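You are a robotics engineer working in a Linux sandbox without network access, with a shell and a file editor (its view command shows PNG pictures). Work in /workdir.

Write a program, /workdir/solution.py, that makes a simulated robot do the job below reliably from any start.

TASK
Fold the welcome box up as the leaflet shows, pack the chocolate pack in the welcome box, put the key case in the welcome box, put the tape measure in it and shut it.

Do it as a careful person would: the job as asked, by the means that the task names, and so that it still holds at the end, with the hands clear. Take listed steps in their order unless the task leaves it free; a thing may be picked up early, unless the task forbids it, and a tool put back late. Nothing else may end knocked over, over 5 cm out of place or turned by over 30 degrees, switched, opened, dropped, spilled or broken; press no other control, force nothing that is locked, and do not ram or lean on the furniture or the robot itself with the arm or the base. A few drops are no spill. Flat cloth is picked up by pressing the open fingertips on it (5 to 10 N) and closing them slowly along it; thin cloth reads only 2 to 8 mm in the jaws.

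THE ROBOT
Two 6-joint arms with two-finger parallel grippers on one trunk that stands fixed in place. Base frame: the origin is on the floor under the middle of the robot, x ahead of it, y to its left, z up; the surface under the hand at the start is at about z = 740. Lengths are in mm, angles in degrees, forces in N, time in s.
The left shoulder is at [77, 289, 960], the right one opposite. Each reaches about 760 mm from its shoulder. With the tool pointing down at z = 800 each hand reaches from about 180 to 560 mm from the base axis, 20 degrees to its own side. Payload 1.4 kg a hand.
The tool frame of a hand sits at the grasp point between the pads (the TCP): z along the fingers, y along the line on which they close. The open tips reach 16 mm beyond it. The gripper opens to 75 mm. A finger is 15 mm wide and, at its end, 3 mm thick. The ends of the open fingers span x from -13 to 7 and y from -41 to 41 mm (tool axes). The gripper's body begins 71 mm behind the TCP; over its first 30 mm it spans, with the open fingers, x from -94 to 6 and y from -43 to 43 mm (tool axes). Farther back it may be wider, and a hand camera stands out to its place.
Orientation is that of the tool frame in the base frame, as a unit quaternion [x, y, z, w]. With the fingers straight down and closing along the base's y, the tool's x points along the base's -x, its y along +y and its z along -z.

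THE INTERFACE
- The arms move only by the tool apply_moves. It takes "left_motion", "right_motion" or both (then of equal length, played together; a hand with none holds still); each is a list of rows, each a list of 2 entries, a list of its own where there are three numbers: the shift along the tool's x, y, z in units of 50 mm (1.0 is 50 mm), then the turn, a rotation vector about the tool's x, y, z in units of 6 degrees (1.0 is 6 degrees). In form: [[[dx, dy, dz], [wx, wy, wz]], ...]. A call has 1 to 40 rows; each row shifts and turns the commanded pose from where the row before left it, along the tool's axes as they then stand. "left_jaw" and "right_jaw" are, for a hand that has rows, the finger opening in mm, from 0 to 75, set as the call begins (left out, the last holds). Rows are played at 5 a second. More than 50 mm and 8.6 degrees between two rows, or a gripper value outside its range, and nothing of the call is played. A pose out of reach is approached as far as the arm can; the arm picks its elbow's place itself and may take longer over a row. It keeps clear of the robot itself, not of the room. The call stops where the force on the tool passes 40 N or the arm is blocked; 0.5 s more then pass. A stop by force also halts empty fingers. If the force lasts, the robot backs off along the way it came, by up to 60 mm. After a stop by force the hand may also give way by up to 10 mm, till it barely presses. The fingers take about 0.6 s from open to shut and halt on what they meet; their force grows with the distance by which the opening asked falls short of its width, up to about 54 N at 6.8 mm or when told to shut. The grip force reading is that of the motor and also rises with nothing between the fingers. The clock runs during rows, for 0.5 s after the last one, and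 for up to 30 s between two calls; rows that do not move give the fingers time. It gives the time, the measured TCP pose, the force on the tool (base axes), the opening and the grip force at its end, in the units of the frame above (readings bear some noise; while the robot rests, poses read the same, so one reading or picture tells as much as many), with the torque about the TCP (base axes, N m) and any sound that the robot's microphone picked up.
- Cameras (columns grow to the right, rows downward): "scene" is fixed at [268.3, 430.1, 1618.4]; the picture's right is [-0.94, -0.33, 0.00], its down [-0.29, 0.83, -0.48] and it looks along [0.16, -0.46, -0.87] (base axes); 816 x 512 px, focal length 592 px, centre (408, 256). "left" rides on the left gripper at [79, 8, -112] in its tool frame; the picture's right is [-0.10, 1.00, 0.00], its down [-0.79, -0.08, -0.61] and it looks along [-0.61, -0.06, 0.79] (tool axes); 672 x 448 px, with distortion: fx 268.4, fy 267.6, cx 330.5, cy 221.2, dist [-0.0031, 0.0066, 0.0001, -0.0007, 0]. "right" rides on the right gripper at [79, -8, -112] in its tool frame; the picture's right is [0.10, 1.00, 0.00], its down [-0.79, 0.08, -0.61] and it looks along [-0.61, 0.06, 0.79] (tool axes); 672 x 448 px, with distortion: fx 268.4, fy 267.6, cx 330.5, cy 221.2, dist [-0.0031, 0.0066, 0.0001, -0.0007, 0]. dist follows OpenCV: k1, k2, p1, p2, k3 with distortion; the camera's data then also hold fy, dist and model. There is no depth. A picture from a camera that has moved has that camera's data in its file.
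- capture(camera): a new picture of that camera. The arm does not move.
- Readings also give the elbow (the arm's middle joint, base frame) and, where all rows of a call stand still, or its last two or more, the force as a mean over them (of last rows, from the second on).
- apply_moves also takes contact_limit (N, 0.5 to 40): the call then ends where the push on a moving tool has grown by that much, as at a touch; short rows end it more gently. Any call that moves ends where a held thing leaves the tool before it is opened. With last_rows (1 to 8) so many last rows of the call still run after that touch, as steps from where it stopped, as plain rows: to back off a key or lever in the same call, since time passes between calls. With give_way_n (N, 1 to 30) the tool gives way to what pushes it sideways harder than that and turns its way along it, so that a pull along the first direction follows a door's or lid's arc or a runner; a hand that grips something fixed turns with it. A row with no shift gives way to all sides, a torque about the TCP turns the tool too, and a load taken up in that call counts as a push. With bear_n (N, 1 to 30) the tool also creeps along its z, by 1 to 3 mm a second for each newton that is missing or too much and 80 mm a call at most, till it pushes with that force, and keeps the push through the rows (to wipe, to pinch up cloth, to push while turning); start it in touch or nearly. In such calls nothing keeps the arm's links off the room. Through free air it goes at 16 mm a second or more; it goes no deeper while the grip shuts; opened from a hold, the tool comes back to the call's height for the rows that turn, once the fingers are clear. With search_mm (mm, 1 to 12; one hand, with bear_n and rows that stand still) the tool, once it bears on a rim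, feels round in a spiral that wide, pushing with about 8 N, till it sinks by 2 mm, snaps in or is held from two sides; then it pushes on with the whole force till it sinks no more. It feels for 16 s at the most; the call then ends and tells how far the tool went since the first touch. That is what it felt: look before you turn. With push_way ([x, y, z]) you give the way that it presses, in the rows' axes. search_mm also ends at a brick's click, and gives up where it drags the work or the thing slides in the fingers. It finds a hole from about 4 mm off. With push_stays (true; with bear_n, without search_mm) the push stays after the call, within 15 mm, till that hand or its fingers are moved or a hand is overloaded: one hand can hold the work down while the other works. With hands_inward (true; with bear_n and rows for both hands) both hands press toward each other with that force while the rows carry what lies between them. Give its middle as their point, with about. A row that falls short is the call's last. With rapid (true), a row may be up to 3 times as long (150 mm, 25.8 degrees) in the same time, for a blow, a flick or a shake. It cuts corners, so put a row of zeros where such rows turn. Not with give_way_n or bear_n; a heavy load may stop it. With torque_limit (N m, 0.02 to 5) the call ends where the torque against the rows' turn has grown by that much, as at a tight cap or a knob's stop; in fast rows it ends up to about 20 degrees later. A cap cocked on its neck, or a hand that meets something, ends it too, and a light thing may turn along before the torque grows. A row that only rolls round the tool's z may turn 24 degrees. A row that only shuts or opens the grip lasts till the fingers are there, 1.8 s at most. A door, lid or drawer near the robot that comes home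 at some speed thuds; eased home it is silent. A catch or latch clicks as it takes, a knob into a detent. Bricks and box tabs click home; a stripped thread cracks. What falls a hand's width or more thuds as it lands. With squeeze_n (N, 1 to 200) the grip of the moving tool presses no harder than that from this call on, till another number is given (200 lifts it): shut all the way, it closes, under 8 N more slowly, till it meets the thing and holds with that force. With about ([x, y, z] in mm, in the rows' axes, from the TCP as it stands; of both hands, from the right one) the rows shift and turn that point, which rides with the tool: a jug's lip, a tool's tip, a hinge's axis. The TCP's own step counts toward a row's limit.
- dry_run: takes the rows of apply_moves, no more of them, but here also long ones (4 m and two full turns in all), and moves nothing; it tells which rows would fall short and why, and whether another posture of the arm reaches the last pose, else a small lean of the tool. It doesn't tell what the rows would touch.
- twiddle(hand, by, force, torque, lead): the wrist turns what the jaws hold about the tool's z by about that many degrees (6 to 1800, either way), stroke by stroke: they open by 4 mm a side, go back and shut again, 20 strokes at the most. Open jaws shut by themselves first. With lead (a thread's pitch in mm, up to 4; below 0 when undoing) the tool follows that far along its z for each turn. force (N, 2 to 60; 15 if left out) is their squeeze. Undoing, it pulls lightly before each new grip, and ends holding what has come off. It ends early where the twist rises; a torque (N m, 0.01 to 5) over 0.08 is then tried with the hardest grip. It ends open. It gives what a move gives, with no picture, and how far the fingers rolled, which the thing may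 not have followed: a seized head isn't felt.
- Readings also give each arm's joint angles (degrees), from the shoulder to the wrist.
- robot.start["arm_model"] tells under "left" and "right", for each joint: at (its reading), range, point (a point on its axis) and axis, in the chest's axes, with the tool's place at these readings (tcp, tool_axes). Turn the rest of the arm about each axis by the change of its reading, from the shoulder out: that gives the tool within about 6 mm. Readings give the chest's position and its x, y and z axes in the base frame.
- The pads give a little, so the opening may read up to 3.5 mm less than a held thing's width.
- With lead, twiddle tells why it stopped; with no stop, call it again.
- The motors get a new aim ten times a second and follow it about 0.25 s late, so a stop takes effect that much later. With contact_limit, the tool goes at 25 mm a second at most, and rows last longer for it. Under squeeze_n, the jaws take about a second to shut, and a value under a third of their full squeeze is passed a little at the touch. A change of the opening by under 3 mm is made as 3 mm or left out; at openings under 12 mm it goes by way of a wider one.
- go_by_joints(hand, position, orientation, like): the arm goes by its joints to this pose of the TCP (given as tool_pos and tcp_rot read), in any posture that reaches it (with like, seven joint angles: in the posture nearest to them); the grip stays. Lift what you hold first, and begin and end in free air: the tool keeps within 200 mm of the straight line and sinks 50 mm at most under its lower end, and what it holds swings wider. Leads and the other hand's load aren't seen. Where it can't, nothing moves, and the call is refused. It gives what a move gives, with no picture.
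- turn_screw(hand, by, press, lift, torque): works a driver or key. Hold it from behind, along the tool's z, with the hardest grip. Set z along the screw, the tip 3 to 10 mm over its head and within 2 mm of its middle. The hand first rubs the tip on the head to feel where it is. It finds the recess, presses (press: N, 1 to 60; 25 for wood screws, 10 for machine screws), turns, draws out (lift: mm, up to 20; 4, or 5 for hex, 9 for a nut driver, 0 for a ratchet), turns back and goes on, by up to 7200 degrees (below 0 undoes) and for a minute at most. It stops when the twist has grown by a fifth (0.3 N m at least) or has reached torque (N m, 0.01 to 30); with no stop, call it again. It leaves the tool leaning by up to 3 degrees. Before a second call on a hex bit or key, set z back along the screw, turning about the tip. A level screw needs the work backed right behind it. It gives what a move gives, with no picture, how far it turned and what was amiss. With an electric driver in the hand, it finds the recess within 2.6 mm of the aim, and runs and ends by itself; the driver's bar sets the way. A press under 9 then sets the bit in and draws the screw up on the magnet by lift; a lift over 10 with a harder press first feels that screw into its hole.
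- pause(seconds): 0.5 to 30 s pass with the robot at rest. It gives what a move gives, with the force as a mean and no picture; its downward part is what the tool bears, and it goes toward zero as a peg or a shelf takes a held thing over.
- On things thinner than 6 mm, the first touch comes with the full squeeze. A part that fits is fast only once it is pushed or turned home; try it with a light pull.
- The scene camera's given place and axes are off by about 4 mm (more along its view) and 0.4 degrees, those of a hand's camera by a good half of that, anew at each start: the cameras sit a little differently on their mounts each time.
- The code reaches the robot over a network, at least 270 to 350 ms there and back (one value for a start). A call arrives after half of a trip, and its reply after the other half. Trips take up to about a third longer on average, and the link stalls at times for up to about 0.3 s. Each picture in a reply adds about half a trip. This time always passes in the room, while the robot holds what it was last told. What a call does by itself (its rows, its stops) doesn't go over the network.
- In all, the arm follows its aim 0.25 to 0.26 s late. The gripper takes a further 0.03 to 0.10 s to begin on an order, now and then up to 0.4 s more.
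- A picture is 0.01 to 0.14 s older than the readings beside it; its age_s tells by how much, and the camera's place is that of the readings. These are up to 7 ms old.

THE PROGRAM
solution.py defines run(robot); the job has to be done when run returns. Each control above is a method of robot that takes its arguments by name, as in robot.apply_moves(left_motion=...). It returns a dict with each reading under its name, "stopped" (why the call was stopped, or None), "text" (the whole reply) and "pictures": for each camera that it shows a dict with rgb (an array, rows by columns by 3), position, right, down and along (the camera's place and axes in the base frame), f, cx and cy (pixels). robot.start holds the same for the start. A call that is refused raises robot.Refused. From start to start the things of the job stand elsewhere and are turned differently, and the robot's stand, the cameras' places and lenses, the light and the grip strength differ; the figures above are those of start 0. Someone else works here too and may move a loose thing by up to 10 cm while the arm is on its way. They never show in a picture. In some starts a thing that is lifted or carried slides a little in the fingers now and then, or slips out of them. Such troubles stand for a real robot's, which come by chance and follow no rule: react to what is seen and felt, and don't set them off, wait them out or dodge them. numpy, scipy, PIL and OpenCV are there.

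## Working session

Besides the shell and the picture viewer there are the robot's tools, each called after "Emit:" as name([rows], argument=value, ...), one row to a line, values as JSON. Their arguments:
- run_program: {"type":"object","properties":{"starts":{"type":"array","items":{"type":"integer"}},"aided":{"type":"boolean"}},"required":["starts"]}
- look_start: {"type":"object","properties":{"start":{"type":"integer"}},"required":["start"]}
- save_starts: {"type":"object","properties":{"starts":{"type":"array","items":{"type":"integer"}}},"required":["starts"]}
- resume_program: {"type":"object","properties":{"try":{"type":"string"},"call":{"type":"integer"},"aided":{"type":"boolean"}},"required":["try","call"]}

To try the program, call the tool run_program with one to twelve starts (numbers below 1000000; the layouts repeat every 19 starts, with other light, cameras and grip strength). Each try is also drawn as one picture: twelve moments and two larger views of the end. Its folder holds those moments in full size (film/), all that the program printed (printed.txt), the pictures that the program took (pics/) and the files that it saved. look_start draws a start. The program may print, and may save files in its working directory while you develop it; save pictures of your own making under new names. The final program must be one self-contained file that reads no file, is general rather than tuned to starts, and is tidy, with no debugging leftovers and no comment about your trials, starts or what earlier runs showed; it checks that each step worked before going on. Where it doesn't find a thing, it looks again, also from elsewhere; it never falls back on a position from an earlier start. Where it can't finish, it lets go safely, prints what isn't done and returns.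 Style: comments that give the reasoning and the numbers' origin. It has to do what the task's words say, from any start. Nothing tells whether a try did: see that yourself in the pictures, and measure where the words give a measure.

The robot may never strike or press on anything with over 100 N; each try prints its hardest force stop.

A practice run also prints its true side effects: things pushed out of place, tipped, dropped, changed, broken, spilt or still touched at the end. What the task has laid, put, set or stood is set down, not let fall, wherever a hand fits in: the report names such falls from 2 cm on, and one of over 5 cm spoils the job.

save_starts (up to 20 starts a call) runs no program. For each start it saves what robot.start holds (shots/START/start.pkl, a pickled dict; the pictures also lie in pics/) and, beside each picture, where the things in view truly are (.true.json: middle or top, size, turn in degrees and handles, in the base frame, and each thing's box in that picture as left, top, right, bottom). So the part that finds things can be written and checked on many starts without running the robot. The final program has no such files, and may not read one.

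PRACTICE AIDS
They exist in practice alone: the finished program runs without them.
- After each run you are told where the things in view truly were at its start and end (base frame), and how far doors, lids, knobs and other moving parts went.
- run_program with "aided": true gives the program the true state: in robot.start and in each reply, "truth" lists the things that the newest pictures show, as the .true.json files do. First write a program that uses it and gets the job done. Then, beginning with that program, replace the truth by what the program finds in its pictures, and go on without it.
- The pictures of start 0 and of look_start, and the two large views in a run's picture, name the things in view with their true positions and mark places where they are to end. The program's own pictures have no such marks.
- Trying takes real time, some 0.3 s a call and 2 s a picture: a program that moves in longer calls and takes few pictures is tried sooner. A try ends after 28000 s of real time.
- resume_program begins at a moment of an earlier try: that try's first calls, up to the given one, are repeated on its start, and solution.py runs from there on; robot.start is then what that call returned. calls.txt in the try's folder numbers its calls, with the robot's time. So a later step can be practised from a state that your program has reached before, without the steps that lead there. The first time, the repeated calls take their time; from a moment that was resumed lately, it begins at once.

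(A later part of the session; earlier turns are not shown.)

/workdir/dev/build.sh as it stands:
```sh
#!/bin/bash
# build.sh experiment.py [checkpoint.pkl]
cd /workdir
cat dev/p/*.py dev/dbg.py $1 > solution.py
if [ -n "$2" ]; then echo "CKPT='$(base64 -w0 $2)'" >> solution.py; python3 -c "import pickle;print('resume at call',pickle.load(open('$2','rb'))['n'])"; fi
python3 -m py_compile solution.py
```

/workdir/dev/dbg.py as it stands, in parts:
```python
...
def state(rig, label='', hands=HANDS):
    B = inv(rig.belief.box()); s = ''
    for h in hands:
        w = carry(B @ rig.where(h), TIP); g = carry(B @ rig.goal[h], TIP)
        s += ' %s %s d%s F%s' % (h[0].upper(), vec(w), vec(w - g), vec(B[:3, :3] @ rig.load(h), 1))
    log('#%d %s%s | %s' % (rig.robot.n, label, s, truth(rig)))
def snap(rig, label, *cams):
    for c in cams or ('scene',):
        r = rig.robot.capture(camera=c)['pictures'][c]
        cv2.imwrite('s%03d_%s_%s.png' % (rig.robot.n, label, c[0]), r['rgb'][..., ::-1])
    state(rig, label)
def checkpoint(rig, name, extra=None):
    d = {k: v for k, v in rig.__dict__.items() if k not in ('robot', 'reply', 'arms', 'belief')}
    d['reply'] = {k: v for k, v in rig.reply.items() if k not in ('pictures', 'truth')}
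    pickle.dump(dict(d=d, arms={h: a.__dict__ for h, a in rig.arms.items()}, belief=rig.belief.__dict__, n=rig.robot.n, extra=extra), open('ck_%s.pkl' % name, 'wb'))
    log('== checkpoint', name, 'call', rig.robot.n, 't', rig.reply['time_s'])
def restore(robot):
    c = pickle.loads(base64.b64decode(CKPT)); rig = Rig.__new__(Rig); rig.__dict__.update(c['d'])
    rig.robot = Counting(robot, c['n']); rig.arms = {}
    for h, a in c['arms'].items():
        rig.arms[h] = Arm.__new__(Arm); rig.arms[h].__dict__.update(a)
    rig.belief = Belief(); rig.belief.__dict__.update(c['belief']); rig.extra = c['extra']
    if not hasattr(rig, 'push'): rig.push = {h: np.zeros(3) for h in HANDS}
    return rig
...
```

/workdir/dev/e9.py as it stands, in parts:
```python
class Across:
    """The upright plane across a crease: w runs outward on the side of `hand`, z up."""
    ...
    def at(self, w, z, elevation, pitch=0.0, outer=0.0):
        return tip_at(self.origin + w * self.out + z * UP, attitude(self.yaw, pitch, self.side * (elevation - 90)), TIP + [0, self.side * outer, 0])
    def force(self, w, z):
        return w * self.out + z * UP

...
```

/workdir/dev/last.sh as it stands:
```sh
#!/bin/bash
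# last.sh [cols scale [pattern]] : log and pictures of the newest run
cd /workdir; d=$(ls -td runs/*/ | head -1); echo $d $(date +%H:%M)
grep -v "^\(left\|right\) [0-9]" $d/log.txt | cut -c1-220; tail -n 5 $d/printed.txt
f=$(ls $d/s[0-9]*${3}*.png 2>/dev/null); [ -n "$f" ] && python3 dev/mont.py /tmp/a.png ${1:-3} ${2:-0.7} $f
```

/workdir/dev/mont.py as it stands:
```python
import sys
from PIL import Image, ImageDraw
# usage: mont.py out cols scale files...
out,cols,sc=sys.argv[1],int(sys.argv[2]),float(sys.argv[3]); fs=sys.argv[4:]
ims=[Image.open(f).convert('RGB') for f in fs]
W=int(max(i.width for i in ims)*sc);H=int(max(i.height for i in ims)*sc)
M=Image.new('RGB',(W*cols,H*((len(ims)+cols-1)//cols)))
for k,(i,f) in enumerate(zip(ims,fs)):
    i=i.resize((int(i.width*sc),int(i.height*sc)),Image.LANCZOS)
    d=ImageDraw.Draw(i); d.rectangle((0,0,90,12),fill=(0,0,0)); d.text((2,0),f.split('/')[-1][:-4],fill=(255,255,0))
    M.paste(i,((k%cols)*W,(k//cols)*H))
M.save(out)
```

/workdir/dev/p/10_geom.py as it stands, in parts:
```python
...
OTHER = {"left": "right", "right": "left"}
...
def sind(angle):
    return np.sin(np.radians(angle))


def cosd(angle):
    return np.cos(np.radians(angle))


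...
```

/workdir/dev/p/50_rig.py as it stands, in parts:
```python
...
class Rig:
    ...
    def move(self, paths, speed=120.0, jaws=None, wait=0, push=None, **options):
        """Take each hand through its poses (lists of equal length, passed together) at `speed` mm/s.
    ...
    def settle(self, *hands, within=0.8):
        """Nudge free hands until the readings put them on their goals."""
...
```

```bash
cd /workdir; cat dev/p/40_vision.py dev/p/45_fingers.py dev/p/60_survey.py; cat shots/2/pics/000_scene.true.json | head -c 5000
```

```text
# ---------------------------------------------------------------- pictures

# The hand cameras' nominal mounts in the tool frame (shift and rotation vector, from the pictures' data).
CAMERA_MOUNT = {"left": small([79.3, 7.9, -112.7, -28.43, -31.38, 91.74]),
                "right": small([79.6, -7.7, -111.9, -30.55, -27.76, 81.08])}
# Straight stretches of an open finger's outline as its own camera sees it (tool frame; mean fit over 38 pictures).
FINGER_OUTLINE = [((5.2, 40.5, 15.8), (5.2, 45.4, -10.6)), ((5.2, 45.2, -10.6), (5.2, 60.6, -47.2)),
                  ((-9.2, 37.5, 11.8), (-32.1, 37.5, -22.2)), ((5.2, 38.0, 15.1), (5.2, 40.0, 15.1))]


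class Picture:
    """A picture with its lens. Points go in and out in the camera's frame (x right, y down, z along)."""

    def __init__(self, name, data):
        self.name = name
        self.rgb = cv2.GaussianBlur(np.asarray(data["rgb"], np.float32), (0, 0), 0.7)
        axes = Rotation.from_matrix(np.c_[data["right"], data["down"], data["along"]]).as_matrix()
        self.given = pose(data["position"], axes)
        self.focal = np.array([data["f"], data.get("fy", data["f"])])
        self.centre = np.array([data["cx"], data["cy"]]) - 0.5     # to the middles of the pixels
        self.lens = data.get("dist", [0] * 5)
        self.bright = self.rgb.sum(2) + 30
        self.tint = self.rgb[..., 2] - self.rgb[..., 0]            # blue less red: high on the card, low on the table
        self.blue = self.tint / self.bright

    def _distort(self, xy):
        k1, k2, p1, p2, _ = self.lens
        x, y = xy[..., 0], xy[..., 1]
        r2 = np.minimum(x * x + y * y, 4)
        radial = 1 + k1 * r2 + k2 * r2 * r2
        return np.stack([x * radial + 2 * p1 * x * y + p2 * (r2 + 2 * x * x),
                         y * radial + p1 * (r2 + 2 * y * y) + 2 * p2 * x * y], -1)

    def pixels(self, points):
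        return self.centre + self.focal * self._distort(points[..., :2] / np.maximum(points[..., 2:], 1e-3))

    def rays(self, pixels):
        seen = (np.asarray(pixels, float) - self.centre) / self.focal
        xy = seen
        for _ in range(4):
            xy = xy + seen - self._distort(xy)
        return np.concatenate([xy, np.ones_like(xy[..., :1])], -1)

    def sample(self, layer, pixels):
        pixels = np.clip(pixels, -9, 9999).astype(np.float32)
        return cv2.remap(layer, pixels[..., 0], pixels[..., 1], cv2.INTER_LINEAR, borderValue=(np.nan,) * 3)

    def from_above(self, camera, layer, height, xs, ys):
        """A layer of the picture drawn on the level plane at `height`, one row for each x and one column for each y."""
        grid = np.stack(np.broadcast_arrays(xs[:, None], ys[None, :], height), -1)
        return self.sample(layer, self.pixels(carry(inv(camera), grid)))


def find_card_edges(picture, at, across, reach):
    """Along each line through `at`, the offset in pixels of the sharpest step from blue card to table, or NaN."""
    offsets = np.arange(-reach - 4, reach + 4.1, 0.5)
    lines = at[:, None] + offsets[None, :, None] * across[:, None]
    tint, blue, bright = (picture.sample(layer, lines) for layer in (picture.tint, picture.blue, picture.bright))
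    fits = (blue[:, 2:-14] > 0.12) & (blue[:, 16:] < 0.03) & (bright[:, 16:] > 1.1 * bright[:, 2:-14])
    step = np.nan_to_num(np.where(fits, tint[:, 7:-9] - tint[:, 9:-7], 0))
    best, rows = step.argmax(1), np.arange(len(step))
    k = np.clip(best, 1, step.shape[1] - 2)
    before, peak, after = step[rows, k - 1], step[rows, k], step[rows, k + 1]
    fine = np.clip((before - after) / (2 * (before - 2 * peak + after) - 1e-9), -0.5, 0.5)
    return np.where((peak > 5) & (best == k), offsets[8:-8][k] + 0.5 * fine, np.nan)


def fit_flat_edges(picture, predicted, prior, points, outward):
    """Fit the camera's pose in the box's frame to edge points of the card.

    Gives the change from the predicted pose, its covariance and the number of points that fit."""
    whiten = np.linalg.inv(np.linalg.cholesky(prior))
    along = np.cross([0, 0, 1], outward)
    change, cov = np.zeros(6), prior

    def pixels(change, places):
        return picture.pixels(carry(inv(predicted @ small(change)), places))

    doubt = np.sqrt(np.diag(prior)[:3].max()) + 5 * np.sqrt(np.diag(prior)[3:].max())
    for reach in [r for r in (45, 25, 12) if r < 4 * doubt + 9] + [6, 3, 3]:
        at = pixels(change, points)
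        tangent = pixels(change, points + along) - at
        across = tangent[:, ::-1] * [1, -1] / (np.linalg.norm(tangent, axis=1, keepdims=True) + 1e-9)
        across *= np.sign(((pixels(change, points + outward) - at) * across).sum(1))[:, None]
        found = find_card_edges(picture, at, across, reach)
        good = np.isfinite(found)
        if good.sum() < 12:
            return np.zeros(6), prior, 0
        goal = (at * across).sum(1)[good] + found[good]

        def misses(change):
            return (pixels(change, points[good]) * across[good]).sum(1) - goal

        # Iteratively reweighted least squares; neighbouring points err alike, so each counts as 1.2 px of noise.
        for _ in range(5):
            miss = misses(change)
            J = np.stack([misses(change + 0.01 * e) - miss for e in np.eye(6)], 1) / 0.01
            weight = 1 / (1 + (miss / max(0.5, reach / 4, 1.5 * np.median(abs(miss)))) ** 2) / max(1.2, reach / 3) ** 2
            cov = np.linalg.inv(J.T @ (weight[:, None] * J) + whiten.T @ whiten)
            change = change - cov @ (J.T @ (weight * miss) + whiten.T @ whiten @ change)
    return change, cov, int((abs(misses(change)) < 1.0).sum())


def find_blank(picture, camera):
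    """The flat blank's place (x, y, yaw) in a scene picture, by matching its shape at every turn, and the match's worth."""
    cell = 4.0
    xs, ys = np.arange(-250, 1100, cell), np.arange(-800, 800, cell)
    blue = picture.from_above(camera, picture.blue, TABLE + CARD, xs, ys)
    bright = picture.from_above(camera, picture.bright, TABLE + CARD, xs, ys)
    # Card counts for, bare table against; the grey arms and what is out of view say nothing.
    evidence = np.where(blue > 0.15, 1.0, np.where((blue < -0.025) & (bright > 150), -1.0, 0.0)).astype(np.float32)
    half = 86
    best = (-np.inf, None)
    for yaw in range(-180, 180, 3):
        shape = np.zeros((2 * half + 1,) * 2, np.uint8)
        for _, _, _, line in PANELS.values():
            corners = np.array([p[:2] for p in line]) @ turn([0, 0, yaw])[:2, :2].T
            cv2.fillPoly(shape, [np.round(corners[:, ::-1] / cell + half).astype(np.int32)], 1)
        rim = cv2.dilate(shape, np.ones((9, 9))) - shape
        score = cv2.matchTemplate(evidence, shape.astype(np.float32) - rim, cv2.TM_CCORR) / shape.sum()
        row, column = np.unravel_index(score.argmax(), score.shape)
        if score[row, column] > best[0]:
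            best = (score[row, column], np.array([xs[row + half], ys[column + half], yaw], float))
    return best[1], best[0]


def fit_fingers(picture):
    """How far a hand's camera sits from its nominal mount, from the outline of its open fingers; None if unclear."""
    mount = CAMERA_MOUNT[picture.name]
    ends = np.array([np.array([a, b]) * [1, side, 1] for a, b in FINGER_OUTLINE for side in (1, -1)])
    shares = np.linspace(0.15, 0.85, 8)[:, None, None]
    points = (ends[:, 0] + shares * (ends[:, 1] - ends[:, 0])).reshape(-1, 3)
    ahead = (ends[:, 0] + (shares + 0.05) * (ends[:, 1] - ends[:, 0])).reshape(-1, 3)

    def pixels(shift, places=points):
        return picture.pixels(carry(inv(pose(shift) @ mount), places))

    tangent = pixels(np.zeros(3), ahead) - pixels(np.zeros(3))
    across = tangent[:, ::-1] * [1, -1] / np.linalg.norm(tangent, axis=1, keepdims=True)
    offsets = np.arange(-32, 32.1, 0.25)
    colours = picture.sample(picture.rgb, pixels(np.zeros(3))[:, None] + offsets[None, :, None] * across[:, None])
    sharp = np.linalg.norm(np.gradient(colours, axis=1), axis=2)
    sharp /= sharp.max(1, keepdims=True) + 2
    # Search the mount's tolerance for the shift that lays the most outline on sharp edges: coarse, then fine.
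    shift, rows = np.zeros(3), np.arange(len(points))
    for step in (1.0, 0.25, 0.06):
        grid = np.stack(np.meshgrid(*[np.arange(-7, 8) * step] * 3), -1).reshape(-1, 3)
        base = ((pixels(shift) - pixels(np.zeros(3))) * across).sum(1)
        J = np.stack([((pixels(shift + e) - pixels(shift)) * across).sum(1) for e in np.eye(3)])
        index = np.clip(np.round((base + grid @ J + 32) * 4).astype(int), 0, len(offsets) - 1)
        score = ndimage.gaussian_filter1d(sharp, 4 * step + 1, axis=1)[rows, index].mean(1)
        shift = shift + grid[score.argmax()]
    return shift if score.max() > 0.45 else None


# ---------------------------------------------------------------- finding the blank and calibrating on it

PARK = {h: tip_at([270, 400 * SIDE[h], 930], attitude(-20 * SIDE[h])) for h in HANDS}


def view_of(target, rotation, height):
    """The tool pose from which the hand's camera sees `target` above the fingers, the tips `height` over the table."""
    line = rotation @ unit([-0.33, 0, 0.95])
    lens = rotation @ (np.array([79.0, 0, -112]) - TIP)
    rise = TABLE + height + lens[2] - target[2]
    return tip_at(np.asarray(target) + line * rise / line[2] - lens, rotation)


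def calibrate(rig, hand):
    """Picture the blank from postures like those of the work, to learn this arm's hidden errors."""
    side = SIDE[hand]
    views = [((30, 20), 170, -45, 0, 0), ((20, 60), 110, -10, 0, -30), ((0, 60), 90, -95, 5, 0), ((-40, -40), 80, -60, 10, 25),
             ((60, -60), 90, -40, 25, -20), ((80, 80), 70, -20, 25, 0), ((-30, 130), 60, -70, -10, -15), ((0, 130), 70, 15, 5, -40)]
    for number, ((u, v), height, yaw, pitch, roll) in enumerate(views):
        target = carry(rig.belief.box(), [u, side * v, 0])
        for extra in (0, 10, 20, 30):
            T = view_of(target, attitude(side * yaw, pitch + extra, side * roll), height)
            if rig.reach(hand, [between(rig.goal[hand], T, t) for t in (0.3, 0.6, 1)]) > 5:
                break
        else:
            continue
        rig.move({hand: T}, 160, jaws={hand: 0 if number else 75}, wait=2)
        picture = rig.look(hand)
        if number == 0:
            shift = fit_fingers(picture)
            log(hand, 'camera shift', shift)
            if shift is not None:
                rig.camera[hand] = pose(shift) @ CAMERA_MOUNT[hand]
        count = rig.sight_blank(picture)
        log(hand, number, extra, count, rig.last_fit, rig.belief.mean[-3:])
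    rig.move({hand: PARK[hand]}, 180)


def survey(rig):
    rig.move(dict(PARK), 180)
    picture = rig.look("scene")
    place, worth = find_blank(picture, picture.given)
    rig.belief.box_moved(0, 0, place)
    log(place, worth, rig.sight_blank(picture), rig.belief.mean[-3:])
    for hand in HANDS:
        calibrate(rig, hand)
{"time_s": 0.0, "things": [{"name": "welcome box", "centre": [370.0, 42.0, 741.0], "size": [206.0, 118.0, 3.0], "yaw": -98.0, "tilt": 0, "foot_top_z": [740.0, 743.0], "box": [342, 251, 418, 323]}, {"name": "chocolate pack", "centre": [313.0, -299.0, 748.0], "size": [110.0, 50.0, 16.0], "yaw": 97.0, "tilt": 0, "foot_top_z": [740.0, 756.0], "box": [376, 384, 435, 450]}, {"name": "welcome box inside", "top": [373.0, 42.0, 743.0], "size": [162.0, 91.0], "yaw": -98.0}, {"name": "key case", "centre": [379.0, 376.0, 748.0], "size": [95.0, 48.0, 16.0], "yaw": -167.0, "tilt": 0, "foot_top_z": [740.0, 756.0]}, {"name": "tape measure", "centre": [575.0, 325.0, 748.0], "size": [52.0, 52.0, 16.0], "yaw": -155.0, "tilt": 0, "foot_top_z": [740.0, 756.0], "box": [416, 187, 442, 204]}, {"name": "welcome box left wall top", "centre": [394.0, 216.0, 741.0], "moves": "turns", "axis": [0.99, -0.14, 0.0], "pivot": [393.0, 213.0, 741.0], "now": 0.0, "shut_open": [90.0, 0.0], "box": [340, 232, 392, 238]}, {"name": "welcome box left inner wall", "centre": [399.0, 253.0, 741.0], "handles": [[403.0, 279.0, 741.0]], "moves": "turns", "axis": [0.99, -0.14, 0.0], "pivot": [394.0, 220.0, 741.0], "now": 0.0, "shut_open": [90.0, 0.0], "box": [340, 215, 392, 237]}, {"name": "welcome box left outer wall", "centre": [389.0, 179.0, 741.0], "moves": "turns", "axis": [0.99, -0.14, 0.0], "pivot": [384.0, 144.0, 741.0], "now": -0.0, "shut_open": [90.0, 0.0], "box": [338, 233, 399, 257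]}, {"name": "welcome box left front ear", "centre": [296.0, 180.0, 741.0], "handles": [[302.0, 200.0, 741.0]], "moves": "turns", "axis": [0.99, -0.14, 0.0], "pivot": [290.0, 154.0, 741.0], "now": -0.0, "shut_open": [90.0, 0.0], "box": [309, 244, 341, 261]}, {"name": "welcome box left back ear", "centre": [478.0, 155.0, 741.0], "handles": [[477.0, 176.0, 741.0]], "moves": "turns", "axis": [0.99, -0.14, 0.0], "pivot": [477.0, 128.0, 741.0], "now": 0.0, "shut_open": [90.0, 0.0], "box": [397, 235, 431, 252]}, {"name": "welcome box right front ear", "centre": [261.0, -70.0, 741.0], "handles": [[262.0, -91.0, 741.0]], "moves": "turns", "axis": [-0.99, 0.14, 0.0], "pivot": [262.0, -44.0, 741.0], "now": -0.0, "shut_open": [90.0, 0.0], "box": [317, 321, 355, 345]}, {"name": "welcome box right outer wall", "centre": [350.0, -95.0, 741.0], "moves": "turns", "axis": [-0.99, 0.14, 0.0], "pivot": [355.0, -60.0, 741.0], "now": -0.0, "shut_open": [90.0, 0.0], "box": [353, 314, 426, 349]}, {"name": "welcome box right wall top", "centre": [345.0, -132.0, 741.0], "moves": "turns", "axis": [-0.99, 0.14, 0.0], "pivot": [346.0, -128.0, 741.0], "now": 0.0, "shut_open": [90.0, 0.0], "box": [360, 340, 424, 350]}, {"name": "welcome box right inner wall", "centre": [340.0, -169.0, 741.0], "handles": [[337.0, -195.0, 741.0]], "moves": "turns", "axis": [-0.99, 0.14, 0.0], "pivot": [345.0, -135.0, 741.0], "now": 0.0, "shut_open": [90.0, 0.0], "box": [361, 342, 430, 378]}, {"name": "welcome box front wall", "centre": [277.0, 55.0, 741.0], "moves": "turns", "axis": [0.14, 0.99, 0.0], "pivot": [311.0, 50.0, 741.0], "now": 0.0, "shut_open": [90.0, 0.0], "box": [309, 258, 354, 326]}, {"name": "welcome box left lid wing", "centre": [570.0, 133.0, 741.0], "handles": [[585.0, 158.0, 741.0]], "moves": "turns",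 "axis": [0.99, -0.14, 0.0], "pivot": [564.0, 108.0, 741.0], "now": 0.0, "shut_open": [90.0, 0.0], "box": [433, 231, 483, 251]}]}
```

View /workdir/start0/pics/000_scene.png

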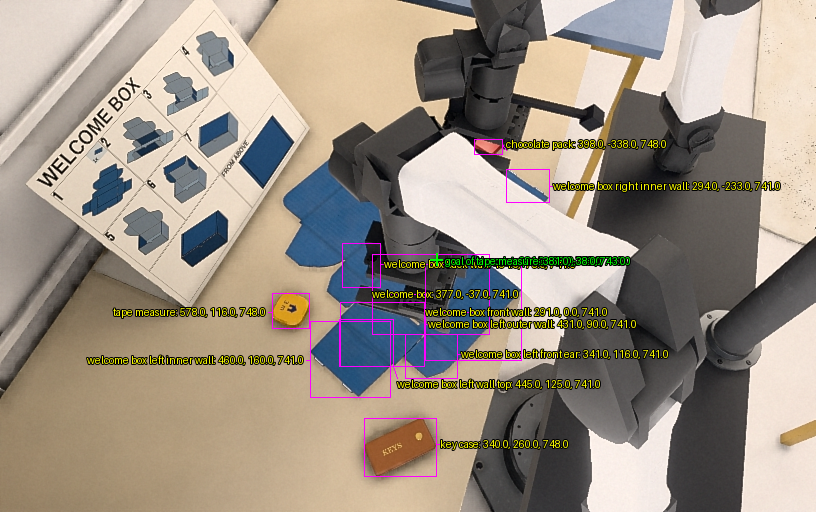

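```bash
cd /workdir; python3 - <<'E'
src=open('dev/e9.py').read()
open('dev/p/75_across.py','w').write('\n\n'+src[:src.index('def run')].rstrip()+'\n')
E
cat > dev/e10.py <<'E'
def run(robot):
    rig=restore(robot)
    A='right' if rig.belief.mean[-1]<0 else 'left'; H=OTHER[A]
    a=Across(rig,A,(1,0)); h=Across(rig,H,(-1,0))
    rig.move({H:[h.at(35,80,45),h.at(35,12,45)],A:[a.at(320,80,84),a.at(316,10,84,outer=23)]},160,jaws={H:0,A:40})
    rig.settle(A,H); state(rig,'above')
    rig.move({H:h.at(35,1,45,outer=3),A:a.at(314,-1,84,outer=23)},40)
    rig.move({},push={H:h.force(0,-17)}); state(rig,'hold')
    P=8
    rig.move({A:a.at(302,-1,84,outer=20)},30)
    rig.move({A:a.at(304.5,0,84,outer=20)},push={A:a.force(-P,-0.5),H:h.force(-P/2,-17)}); state(rig,'pre')
    for ts in ((4,8,12,16),(20,24),(28,32),(36,)):
        V=lambda t:min(1.4,t/18)
        rig.move({A:[a.at(59.3+(245-t/10)*cosd(t),245*sind(t),84-t/2,outer=20) for t in ts]},80,push={A:[a.force(-P*cosd(t)-V(t)*sind(t),-P*sind(t)+V(t)*cosd(t)) for t in ts]}); state(rig,'t%d'%ts[-1])
    rig.move({A:a.at(330,150,70,outer=20)},80,push={A:np.zeros(3),H:h.force(0,-14)}); snap(rig,'rel','scene')
    checkpoint(rig,'lifted')
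E
dev/build.sh dev/e10.py runs/019_start2/ck_drag.pkl
```

```text
resume at call 45
```

Emit:
resume_program(try="019_start2", call=45, aided=true)

```text
start 2: the program ran to its end; ended at 112 s after 14 calls; force stops 0; side effects: welcome box is still touched; picture: runs/022_start2/film.png
truly, at the start (base frame, mm): welcome box middle [370.0, 42.0, 741.0], turned -98.0 degrees; chocolate pack middle [313.0, -299.0, 748.0], turned 97.0 degrees; welcome box inside top [373.0, 42.0, 743.0], turned -98.0 degrees; key case middle [379.0, 376.0, 748.0], turned -167.0 degrees; tape measure middle [575.0, 325.0, 748.0], turned -155.0 degrees; welcome box left wall top middle [394.0, 216.0, 741.0], turned to 0.0 degrees (shut 90.0, open 0.0); welcome box left inner wall middle [399.0, 253.0, 741.0], turned to 0.0 degrees (shut 90.0, open 0.0); welcome box left outer wall middle [389.0, 179.0, 741.0], turned to -0.0 degrees (shut 90.0, open 0.0); welcome box left front ear middle [296.0, 180.0, 741.0], turned to -0.0 degrees (shut 90.0, open 0.0); welcome box left back ear middle [478.0, 155.0, 741.0], turned to 0.0 degrees (shut 90.0, open 0.0); welcome box right front ear middle [261.0, -70.0, 741.0], turned to -0.0 degrees (shut 90.0, open 0.0); welcome box right outer wall middle [350.0, -95.0, 741.0], turned to -0.0 degrees (shut 90.0, open 0.0); welcome box right wall top middle [345.0, -132.0, 741.0], turned to 0.0 degrees (shut 90.0, open 0.0); welcome box right inner wall middle [340.0, -169.0, 741.0], turned to 0.0 degrees (shut 90.0, open 0.0); welcome box front wall middle [277.0, 55.0, 741.0], turned to 0.0 degrees (shut 90.0, open 0.0); welcome box left lid wing middle [570.0, 133.0, 741.0], turned to 0.0 degrees (shut 90.0, open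 0.0)
truly, at the end (base frame, mm): welcome box middle [400.0, 63.0, 741.0], turned -176.0 degrees; chocolate pack middle [313.0, -299.0, 748.0], turned 97.0 degrees; welcome box inside top [400.0, 59.0, 743.0], turned -176.0 degrees; key case middle [379.0, 376.0, 748.0], turned -167.0 degrees; tape measure middle [575.0, 325.0, 748.0], turned -155.0 degrees; welcome box front wall middle [393.0, 156.0, 742.0], turned to 0.3 degrees (shut 90.0, open 0.0); welcome box left front ear middle [519.0, 165.0, 742.0], turned to 0.1 degrees (shut 90.0, open 0.0); welcome box back wall middle [407.0, -30.0, 741.0], turned to -0.0 degrees (shut 90.0, open 0.0); welcome box right front ear middle [267.0, 146.0, 742.0], turned to 0.0 degrees (shut 90.0, open 0.0); welcome box left outer wall middle [537.0, 73.0, 742.0], turned to 0.0 degrees (shut 90.0, open 0.0); welcome box right outer wall middle [262.0, 53.0, 742.0], turned to 0.0 degrees (shut 90.0, open 0.0); welcome box tuck flap middle [420.0, -208.0, 763.0], turned to 0.5 degrees (shut 90.0, open 0.0); welcome box left wall top middle [575.0, 76.0, 742.0], turned to 0.1 degrees (shut 90.0, open 0.0); welcome box right wall top middle [224.0, 50.0, 742.0], turned to 0.0 degrees (shut 90.0, open 0.0); welcome box left back ear middle [533.0, -19.0, 742.0], turned to 0.0 degrees (shut 90.0, open 0.0); welcome box right back ear middle [281.0, -38.0, 742.0], turned to 0.0 degrees (shut 90.0, open 0.0)
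truly, parts that move: welcome box left wall top turns from 90 (shut) to 0 (open) degrees: 0 at the start, 0 to 0.1 on the way, 0.1 at the end; welcome box left inner wall turns from 90 (shut) to 0 (open) degrees: 0 at the start, 0 to 0 on the way, 0 at the end; welcome box left outer wall turns from 90 (shut) to 0 (open) degrees: -0 at the start, -0 to -0 on the way, 0 at the end; welcome box left front ear turns from 90 (shut) to 0 (open) degrees: -0 at the start, -0 to 0.1 on the way, 0.1 at the end; welcome box left back ear turns from 90 (shut) to 0 (open) degrees: 0 at the start, 0 to 0 on the way, 0 at the end; welcome box right front ear turns from 90 (shut) to 0 (open) degrees: -0 at the start, -0 to -0 on the way, 0 at the end; welcome box right outer wall turns from 90 (shut) to 0 (open) degrees: -0 at the start, -0 to -0 on the way, 0 at the end; welcome box right wall top turns from 90 (shut) to 0 (open) degrees: 0 at the start, 0 to 0 on the way, 0 at the end
```

```bash
cd /workdir; dev/last.sh
```

```text
runs/022_start2/ 21:03
#49 above L (-35,0,12) d(0,0,0) F(0.0,0.3,0.1) R (293,0,12) d(0,0,-0) F(-0.1,-0.0,-0.5) |  box 400,63,742 y-86 t0
#51 hold L (-35,3,1) d(-3,3,-2) F(0.6,-0.2,-16.7) R (291,-2,1) d(0,-2,-0) F(0.0,-0.0,-0.1) |  box 400,63,741 y-86 t0
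#53 pre L (-33,2,1) d(-1,2,-2) F(3.8,-0.2,-16.3) R (280,-1,2) d(-5,-1,0) F(-7.0,-0.2,0.1) |  box 400,63,741 y-86 t0
#54 t16 L (-34,2,1) d(-1,2,-2) F(3.8,-0.2,-16.4) R (271,-1,73) d(-3,-1,0) F(-7.1,0.2,-0.3) | B=8 lid=10 tuck=4 box 400,63,741 y-86 t0
#55 t24 L (-34,2,1) d(-1,2,-2) F(3.8,-0.2,-16.4) R (257,-2,107) d(-5,-2,1) F(-6.6,0.3,-0.8) | B=12 lid=15 tuck=6 box 400,63,741 y-86 t0
#56 t32 L (-34,2,1) d(-1,2,-2) F(3.7,-0.4,-16.4) R (236,-2,138) d(-9,-2,1) F(-4.7,0.2,-0.2) | B=10 lid=29 tuck=7 box 400,63,741 y-86 t0
#57 t36 L (-34,2,1) d(-1,2,-2) F(3.7,-0.4,-16.4) R (226,-2,151) d(-11,-2,-1) F(-4.2,-0.1,-1.4) | B=10 lid=34 tuck=7 box 400,63,741 y-86 t0
#59 rel L (-34,3,1) d(-1,3,-2) F(0.4,-0.1,-13.7) R (311,0,157) d(-1,0,1) F(0.3,0.4,0.5) |  box 400,63,741 y-86 t0
== checkpoint lifted call 59 t 111.4
```

```bash
cd /workdir; cat > dev/e11.py <<'E'
def arc(pl, hinge, stations, moment, step=6.0):
    """stations: (angle, radius, elevation)"""
    S=np.array(stations,float); n=int(np.ceil((S[-1,0]-S[0,0])/step))
    out=[];fs=[]
    for t in np.linspace(S[0,0],S[-1,0],n+1)[1:]:
        r,e=np.interp(t,S[:,0],S[:,1]),np.interp(t,S[:,0],S[:,2])
        d=4.0
        out.append(pl.at(hinge+r*cosd(t)+d*sind(t),1.35+r*sind(t)-d*cosd(t),e))
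        F=moment*min(1,t/18)/r
        fs.append(pl.force(-F*sind(t),F*cosd(t)))
    return out,fs
def run(robot):
    rig=restore(robot)
    A='right' if rig.belief.mean[-1]<0 else 'left'; H=OTHER[A]
    a=Across(rig,A,(1,0)); h=Across(rig,H,(-1,0))
    rig.move({A:[a.at(330,60,50),a.at(322,5,35)]},150,jaws={A:0}); snap(rig,'pre','scene')
    rig.move({A:[a.at(292,5,35)]},80); state(rig,'under')
    S=[(3,232,35),(15,225,20),(30,215,10),(45,150,12),(60,80,20),(75,55,25),(100,55,38),(120,55,50),(135,55,60)]
    for i in range(len(S)-1):
        p,f=arc(a,59.3,S[i:i+2],340)
        rig.move({A:p},100,push={A:f,H:h.force(0,-17)+0.5*f[-1]*[-1,-1,0]}); state(rig,'t%d'%S[i+1][0])
        if S[i+1][0] in (75,120): snap(rig,'x','scene')
    snap(rig,'x','scene')
    checkpoint(rig,'b135')
E
dev/build.sh dev/e11.py runs/022_start2/ck_lifted.pkl
```

```text
resume at call 59
```

Emit:
resume_program(try="022_start2", call=59, aided=true)

```text
start 2: the program crashed; ended at 118 s after 4 calls; force stops 0; side effects: welcome box is still touched; welcome box flap is still touched; picture: runs/023_start2/film.png
truly, at the start (base frame, mm): welcome box middle [370.0, 42.0, 741.0], turned -98.0 degrees; chocolate pack middle [313.0, -299.0, 748.0], turned 97.0 degrees; welcome box inside top [373.0, 42.0, 743.0], turned -98.0 degrees; key case middle [379.0, 376.0, 748.0], turned -167.0 degrees; tape measure middle [575.0, 325.0, 748.0], turned -155.0 degrees; welcome box left wall top middle [394.0, 216.0, 741.0], turned to 0.0 degrees (shut 90.0, open 0.0); welcome box left inner wall middle [399.0, 253.0, 741.0], turned to 0.0 degrees (shut 90.0, open 0.0); welcome box left outer wall middle [389.0, 179.0, 741.0], turned to -0.0 degrees (shut 90.0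, open 0.0); welcome box left front ear middle [296.0, 180.0, 741.0], turned to -0.0 degrees (shut 90.0, open 0.0); welcome box left back ear middle [478.0, 155.0, 741.0], turned to 0.0 degrees (shut 90.0, open 0.0); welcome box right front ear middle [261.0, -70.0, 741.0], turned to -0.0 degrees (shut 90.0, open 0.0); welcome box right outer wall middle [350.0, -95.0, 741.0], turned to -0.0 degrees (shut 90.0, open 0.0); welcome box right wall top middle [345.0, -132.0, 741.0], turned to 0.0 degrees (shut 90.0, open 0.0); welcome box right inner wall middle [340.0, -169.0, 741.0], turned to 0.0 degrees (shut 90.0, open 0.0); welcome box front wall middle [277.0, 55.0, 741.0], turned to 0.0 degrees (shut 90.0, open 0.0); welcome box left lid wing middle [570.0, 133.0, 741.0], turned to 0.0 degrees (shut 90.0, open 0.0)
truly, at the end (base frame, mm): welcome box middle [400.0, 63.0, 741.0], turned -176.0 degrees; chocolate pack middle [313.0, -299.0, 748.0], turned 97.0 degrees; welcome box inside top [400.0, 59.0, 743.0], turned -176.0 degrees; key case middle [379.0, 376.0, 748.0], turned -167.0 degrees; tape measure middle [575.0, 325.0, 748.0], turned -155.0 degrees; welcome box tuck flap middle [419.0, -199.0, 800.0], turned to 0.6 degrees (shut 90.0, open 0.0); welcome box front wall middle [393.0, 156.0, 742.0], turned to 0.3 degrees (shut 90.0, open 0.0); welcome box lid middle [413.0, -118.0, 767.0], turned to 18.0 degrees (shut 90.0, open 0.0); welcome box left front ear middle [519.0, 165.0, 742.0], turned to 0.1 degrees (shut 90.0, open 0.0); welcome box back wall middle [407.0, -30.0, 744.0], turned to 3.6 degrees (shut 90.0, open 0.0); welcome box right front ear middle [267.0, 146.0, 742.0], turned to 0.0 degrees (shut 90.0, open 0.0); welcome box left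 outer wall middle [537.0, 73.0, 742.0], turned to 0.0 degrees (shut 90.0, open 0.0); welcome box right outer wall middle [262.0, 53.0, 742.0], turned to 0.0 degrees (shut 90.0, open 0.0); welcome box right lid wing middle [296.0, -127.0, 767.0], turned to -0.0 degrees (shut 90.0, open 0.0); welcome box left lid wing middle [531.0, -109.0, 767.0], turned to -0.0 degrees (shut 90.0, open 0.0); welcome box right wall top middle [224.0, 50.0, 742.0], turned to 0.0 degrees (shut 90.0, open 0.0)
truly, parts that move: welcome box left wall top turns from 90 (shut) to 0 (open) degrees: 0 at the start, 0 to 0.1 on the way, 0.1 at the end; welcome box left inner wall turns from 90 (shut) to 0 (open) degrees: 0 at the start, 0 to 0 on the way, 0 at the end; welcome box left outer wall turns from 90 (shut) to 0 (open) degrees: -0 at the start, -0 to -0 on the way, 0 at the end; welcome box left front ear turns from 90 (shut) to 0 (open) degrees: -0 at the start, -0 to 0.1 on the way, 0.1 at the end; welcome box left back ear turns from 90 (shut) to 0 (open) degrees: 0 at the start, 0 to 0 on the way, 0 at the end; welcome box right front ear turns from 90 (shut) to 0 (open) degrees: -0 at the start, -0 to -0 on the way, 0 at the end; welcome box right outer wall turns from 90 (shut) to 0 (open) degrees: -0 at the start, -0 to -0 on the way, 0 at the end; welcome box right wall top turns from 90 (shut) to 0 (open) degrees: 0 at the start, 0 to 0 on the way, 0 at the end
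Traceback (most recent call last):
  File "solution.py", line 810, in run
    rig.move({A:p},100,push={A:f,H:h.force(0,-17)+0.5*f[-1]*[-1,-1,0]}); state(rig,'t%d'%S[i+1][0])
    ~~~~~~~~^^^^^^^^^^^^^^^^^^^^^^^^^^^^^^^^^^^^^^^^^^^^^^^^^^^^^^^^^^^
  File "solution.py", line 563, in move
    raise GiveUp(f"the {hand} hand cannot reach {np.round(T[:3, 3])} (joints {np.round(q)})")
<run_path>.GiveUp: the right hand cannot reach [ 418. -205.  848.] (joints [ -9.  66.  73.  91.  14. -54.])
```

```bash
cd /workdir; dev/last.sh 2 0.7
```

```text
runs/023_start2/ 21:05
#61 pre L (-34,3,1) d(-1,3,-2) F(0.3,-0.1,-13.6) R (324,0,7) d(2,0,2) F(-1.0,-0.1,-0.7) | lid=9 box 400,63,741 y-86 t0
#62 under L (-34,3,1) d(-1,3,-2) F(0.3,-0.1,-13.7) R (292,-3,5) d(0,-3,-0) F(-0.3,0.2,-0.0) | lid=9 box 400,63,741 y-86 t0
#63 t15 L (-34,2,1) d(-1,2,-3) F(0.4,-0.1,-16.7) R (277,0,60) d(-1,0,4) F(-0.4,0.7,0.1) | B=4 lid=18 tuck=1 box 400,63,741 y-86 t0
    rig.move({A:p},100,push={A:f,H:h.force(0,-17)+0.5*f[-1]*[-1,-1,0]}); state(rig,'t%d'%S[i+1][0])
    ~~~~~~~~^^^^^^^^^^^^^^^^^^^^^^^^^^^^^^^^^^^^^^^^^^^^^^^^^^^^^^^^^^^
  File "solution.py", line 563, in move
    raise GiveUp(f"the {hand} hand cannot reach {np.round(T[:3, 3])} (joints {np.round(q)})")
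<run_path>.GiveUp: the right hand cannot reach [ 418. -205.  848.] (joints [ -9.  66.  73.  91.  14. -54.])
```

View /tmp/a.png

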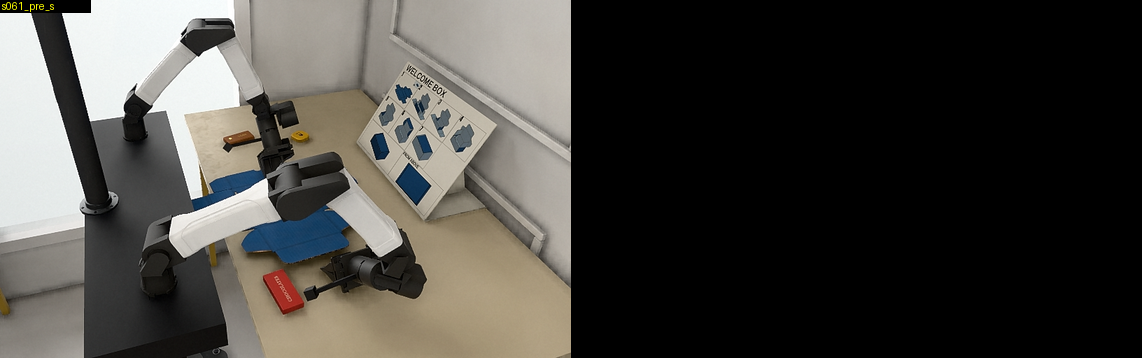

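```bash
cd /workdir; cat > dev/e11.py <<'E'
def arc(pl, hinge, stations, moment, pitch=0):
    """stations: (angle, radius, elevation)"""
    out=[];fs=[]
    for s0,s1 in zip(stations,stations[1:]):
        n=int(np.ceil(max(abs(s1[0]-s0[0])/8,abs(s1[1]-s0[1])/40)))
        for t,r,e in np.linspace(s0,s1,n+1)[1:]:
            d=4.0
            out.append(pl.at(hinge+r*cosd(t)+d*sind(t),1.35+r*sind(t)-d*cosd(t),e,pitch))
            F=moment*min(1,t/18)/r
            fs.append(pl.force(-F*sind(t),F*cosd(t)))
    return out,fs
def run(robot):
    rig=restore(robot)
    A='right' if rig.belief.mean[-1]<0 else 'left'; H=OTHER[A]
    a=Across(rig,A,(1,0)); h=Across(rig,H,(-1,0))
    rig.move({A:[a.at(330,60,50),a.at(322,5,35)]},150,jaws={A:0})
    rig.move({A:[a.at(288,5,35)]},80); state(rig,'under')
    S=[(3,228,35),(20,228,35),(45,226,38),(75,215,42),(80,55,40),(100,55,45),(120,55,55),(130,55,60)]
    for i in range(len(S)-1):
        p,f=arc(a,59.3,S[i:i+2],340)
        rig.move({A:p},100,push={A:f,H:h.force(0,-17)+0.5*f[-1]*[-1,-1,0]}); state(rig,'t%d'%S[i+1][0])
        if S[i+1][0] in (75,120): snap(rig,'x','scene')
    snap(rig,'x','scene',H)
    checkpoint(rig,'b130')
E
dev/build.sh dev/e11.py runs/022_start2/ck_lifted.pkl
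```

```text
resume at call 59
```

Emit:
resume_program(try="022_start2", call=59, aided=true)

```text
start 2: the program ran to its end; ended at 133 s after 13 calls; force stops 0; side effects: welcome box is still touched; welcome box lid is still touched; welcome box flap is still touched; picture: runs/024_start2/film.png
truly, at the start (base frame, mm): welcome box middle [370.0, 42.0, 741.0], turned -98.0 degrees; chocolate pack middle [313.0, -299.0, 748.0], turned 97.0 degrees; welcome box inside top [373.0, 42.0, 743.0], turned -98.0 degrees; key case middle [379.0, 376.0, 748.0], turned -167.0 degrees; tape measure middle [575.0, 325.0, 748.0], turned -155.0 degrees; welcome box left wall top middle [394.0, 216.0, 741.0], turned to 0.0 degrees (shut 90.0, open 0.0); welcome box left inner wall middle [399.0, 253.0, 741.0], turned to 0.0 degrees (shut 90.0, open 0.0); welcome box left outer wall middle [389.0, 179.0, 741.0], turned to -0.0 degrees (shut 90.0, open 0.0); welcome box left front ear middle [296.0, 180.0, 741.0], turned to -0.0 degrees (shut 90.0, open 0.0); welcome box left back ear middle [478.0, 155.0, 741.0], turned to 0.0 degrees (shut 90.0, open 0.0); welcome box right front ear middle [261.0, -70.0, 741.0], turned to -0.0 degrees (shut 90.0, open 0.0); welcome box right outer wall middle [350.0, -95.0, 741.0], turned to -0.0 degrees (shut 90.0, open 0.0); welcome box right wall top middle [345.0, -132.0, 741.0], turned to 0.0 degrees (shut 90.0, open 0.0); welcome box right inner wall middle [340.0, -169.0, 741.0], turned to 0.0 degrees (shut 90.0, open 0.0); welcome box front wall middle [277.0, 55.0, 741.0], turned to 0.0 degrees (shut 90.0, open 0.0); welcome box left lid wing middle [570.0, 133.0, 741.0], turned to 0.0 degrees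 (shut 90.0, open 0.0)
truly, at the end (base frame, mm): welcome box middle [400.0, 63.0, 741.0], turned -176.0 degrees; chocolate pack middle [313.0, -299.0, 748.0], turned 97.0 degrees; welcome box inside top [400.0, 59.0, 743.0], turned -176.0 degrees; key case middle [379.0, 376.0, 748.0], turned -167.0 degrees; tape measure middle [575.0, 325.0, 748.0], turned -155.0 degrees; welcome box lid middle [404.0, 10.0, 792.0], turned to 133.5 degrees (shut 90.0, open 0.0); welcome box tuck flap middle [397.0, 97.0, 805.0], turned to -7.8 degrees (shut 90.0, open 0.0); welcome box front wall middle [393.0, 156.0, 742.0], turned to 0.3 degrees (shut 90.0, open 0.0); welcome box back wall middle [406.0, -22.0, 764.0], turned to 41.3 degrees (shut 90.0, open 0.0); welcome box right lid wing middle [286.0, 1.0, 792.0], turned to -0.0 degrees (shut 90.0, open 0.0); welcome box left lid wing middle [521.0, 19.0, 792.0], turned to -0.0 degrees (shut 90.0, open 0.0); welcome box right front ear middle [267.0, 146.0, 742.0], turned to 0.0 degrees (shut 90.0, open 0.0); welcome box right back ear middle [280.0, -30.0, 763.0], turned to 0.0 degrees (shut 90.0, open 0.0); welcome box left outer wall middle [537.0, 73.0, 742.0], turned to 0.0 degrees (shut 90.0, open 0.0); welcome box left back ear middle [532.0, -11.0, 763.0], turned to 0.0 degrees (shut 90.0, open 0.0); welcome box right outer wall middle [262.0, 53.0, 742.0], turned to 0.0 degrees (shut 90.0, open 0.0)
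truly, parts that move: welcome box left wall top turns from 90 (shut) to 0 (open) degrees: 0 at the start, 0 to 0.1 on the way, 0.1 at the end; welcome box left inner wall turns from 90 (shut) to 0 (open) degrees: 0 at the start, 0 to 0 on the way, 0 at the end; welcome box left outer wall turns from 90 (shut) to 0 (open) degrees: -0 at the start, -0 to -0 on the way, 0 at the end; welcome box left front ear turns from 90 (shut) to 0 (open) degrees: -0 at the start, -0 to 0.1 on the way, 0.1 at the end; welcome box left back ear turns from 90 (shut) to 0 (open) degrees: 0 at the start, 0 to 0 on the way, 0 at the end; welcome box right front ear turns from 90 (shut) to 0 (open) degrees: -0 at the start, -0 to -0 on the way, 0 at the end; welcome box right outer wall turns from 90 (shut) to 0 (open) degrees: -0 at the start, -0 to -0 on the way, 0 at the end; welcome box right wall top turns from 90 (shut) to 0 (open) degrees: 0 at the start, 0 to 0 on the way, 0 at the end
```

```bash
cd /workdir; dev/last.sh 2 0.7
```

```text
runs/024_start2/ 21:07
#61 under L (-34,3,1) d(-1,3,-2) F(0.3,-0.1,-13.7) R (288,-2,5) d(0,-2,-0) F(-0.1,0.1,0.0) | lid=9 box 400,63,741 y-86 t0
#62 t20 L (-34,2,0) d(-1,2,-3) F(0.5,-0.2,-16.7) R (272,-3,79) d(-2,-3,3) F(-0.7,0.4,0.0) | B=7 lid=21 tuck=1 box 400,63,741 y-86 t0
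#63 t45 L (-34,2,0) d(-1,2,-3) F(0.8,-0.1,-16.7) R (221,-1,158) d(-1,-1,0) F(-1.0,0.3,0.9) | B=20 lid=32 tuck=3 box 400,63,741 y-86 t0
#64 t75 L (-34,2,1) d(-1,2,-3) F(0.9,-0.1,-16.6) R (117,0,212) d(-2,0,4) F(-1.3,-0.5,-0.6) | B=47 lid=37 tuck=4 box 400,63,741 y-86 t0
#65 x L (-34,2,1) d(-1,2,-3) F(0.9,-0.1,-16.6) R (117,0,212) d(-2,0,4) F(-1.3,-0.5,-0.6) | B=47 lid=37 tuck=4 box 400,63,741 y-86 t0
#66 t80 L (-33,2,1) d(-1,2,-2) F(2.9,-0.4,-16.6) R (52,-3,80) d(-21,-3,26) F(-0.3,0.1,-1.6) | B=36 lid=112 tuck=1 box 400,63,741 y-86 t0
#67 t100 L (-34,2,1) d(-1,2,-2) F(2.9,-0.4,-16.7) R (39,-3,72) d(-15,-3,16) F(-2.2,0.4,-1.6) | B=42 lid=120 tuck=1 box 400,63,741 y-86 t0
#68 t120 L (-34,2,1) d(-1,2,-2) F(2.6,-0.4,-16.7) R (25,-3,59) d(-11,-3,8) F(-3.0,0.4,-3.0) | B=41 lid=132 tuck=-3 box 400,63,741 y-86 t0
#69 x L (-34,2,1) d(-1,2,-2) F(2.6,-0.4,-16.7) R (25,-3,59) d(-11,-3,8) F(-3.0,0.4,-3.0) | B=41 lid=132 tuck=-2 box 400,63,741 y-86 t0
#70 t130 L (-34,2,1) d(-1,2,-2) F(2.3,-0.4,-16.7) R (23,-2,55) d(-4,-2,9) F(-5.3,0.9,-5.8) | B=41 lid=134 tuck=-8 box 400,63,741 y-86 t0
#72 x L (-34,2,1) d(-1,2,-2) F(2.3,-0.4,-16.7) R (23,-2,55) d(-4,-2,9) F(-5.3,0.9,-5.8) | B=41 lid=134 tuck=-8 box 400,63,741 y-86 t0
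== checkpoint b130 call 72 t 131.5
```

View /tmp/a.png

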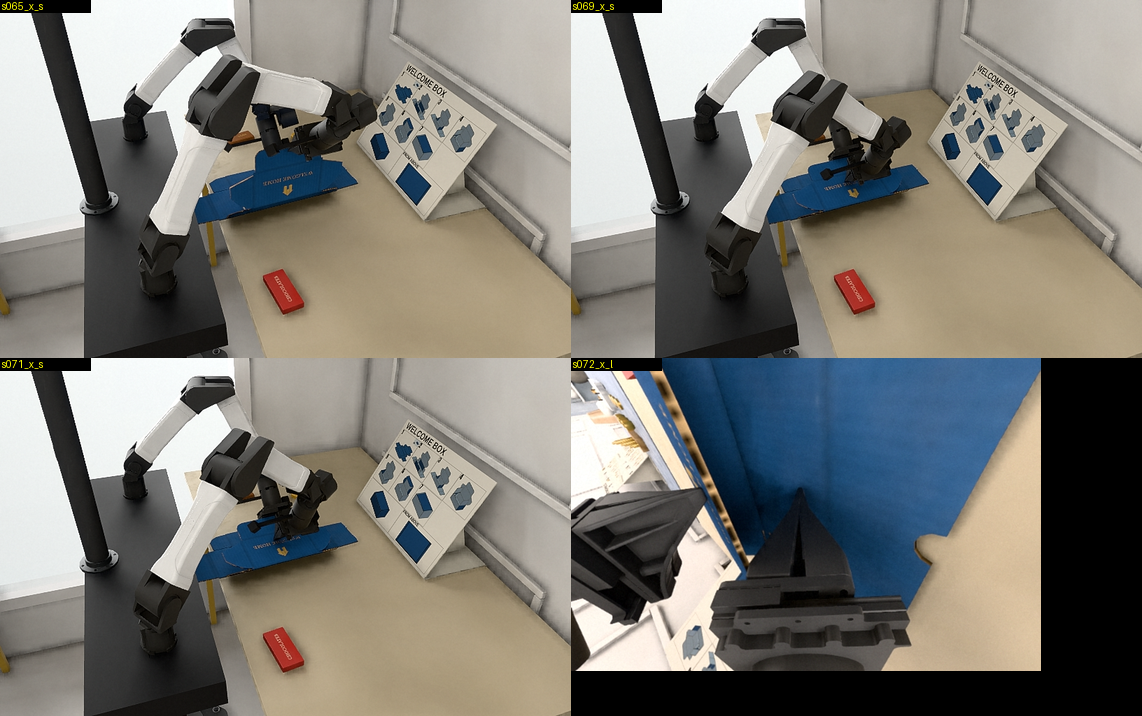

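```bash
cd /workdir; python3 - <<'E'
s=open('dev/e11.py').read()
s=s[:s.index('def run')]+'''def run(robot):
    rig=restore(robot)
    A='right' if rig.belief.mean[-1]<0 else 'left'; H=OTHER[A]
    a=Across(rig,A,(1,0)); h=Across(rig,H,(-1,0))
    rig.move({A:[a.at(330,60,50),a.at(322,5,35)]},150,jaws={A:0})
    for w,z,e in ((280,5,32),(240,7,29),(200,10,27),(160,13,25),(130,16,24),(111,20,24)):
        rig.move({A:[a.at(w,z,e,8)]},100); state(rig,'w%d'%w,[A])
    S=[(25,55,24),(45,55,24),(75,55,30),(100,55,42),(120,55,52),(130,55,58)]
    for i in range(len(S)-1):
        p,f=arc(a,59.3,S[i:i+2],340,8)
        rig.move({A:p},100,push={A:f,H:h.force(0,-17)+0.5*f[-1]*[-1,-1,0]}); state(rig,'t%d'%S[i+1][0])
    snap(rig,'x','scene',H)
    checkpoint(rig,'b130')
'''
open('dev/e11.py','w').write(s)
E
dev/build.sh dev/e11.py runs/022_start2/ck_lifted.pkl
```

```text
resume at call 59
```

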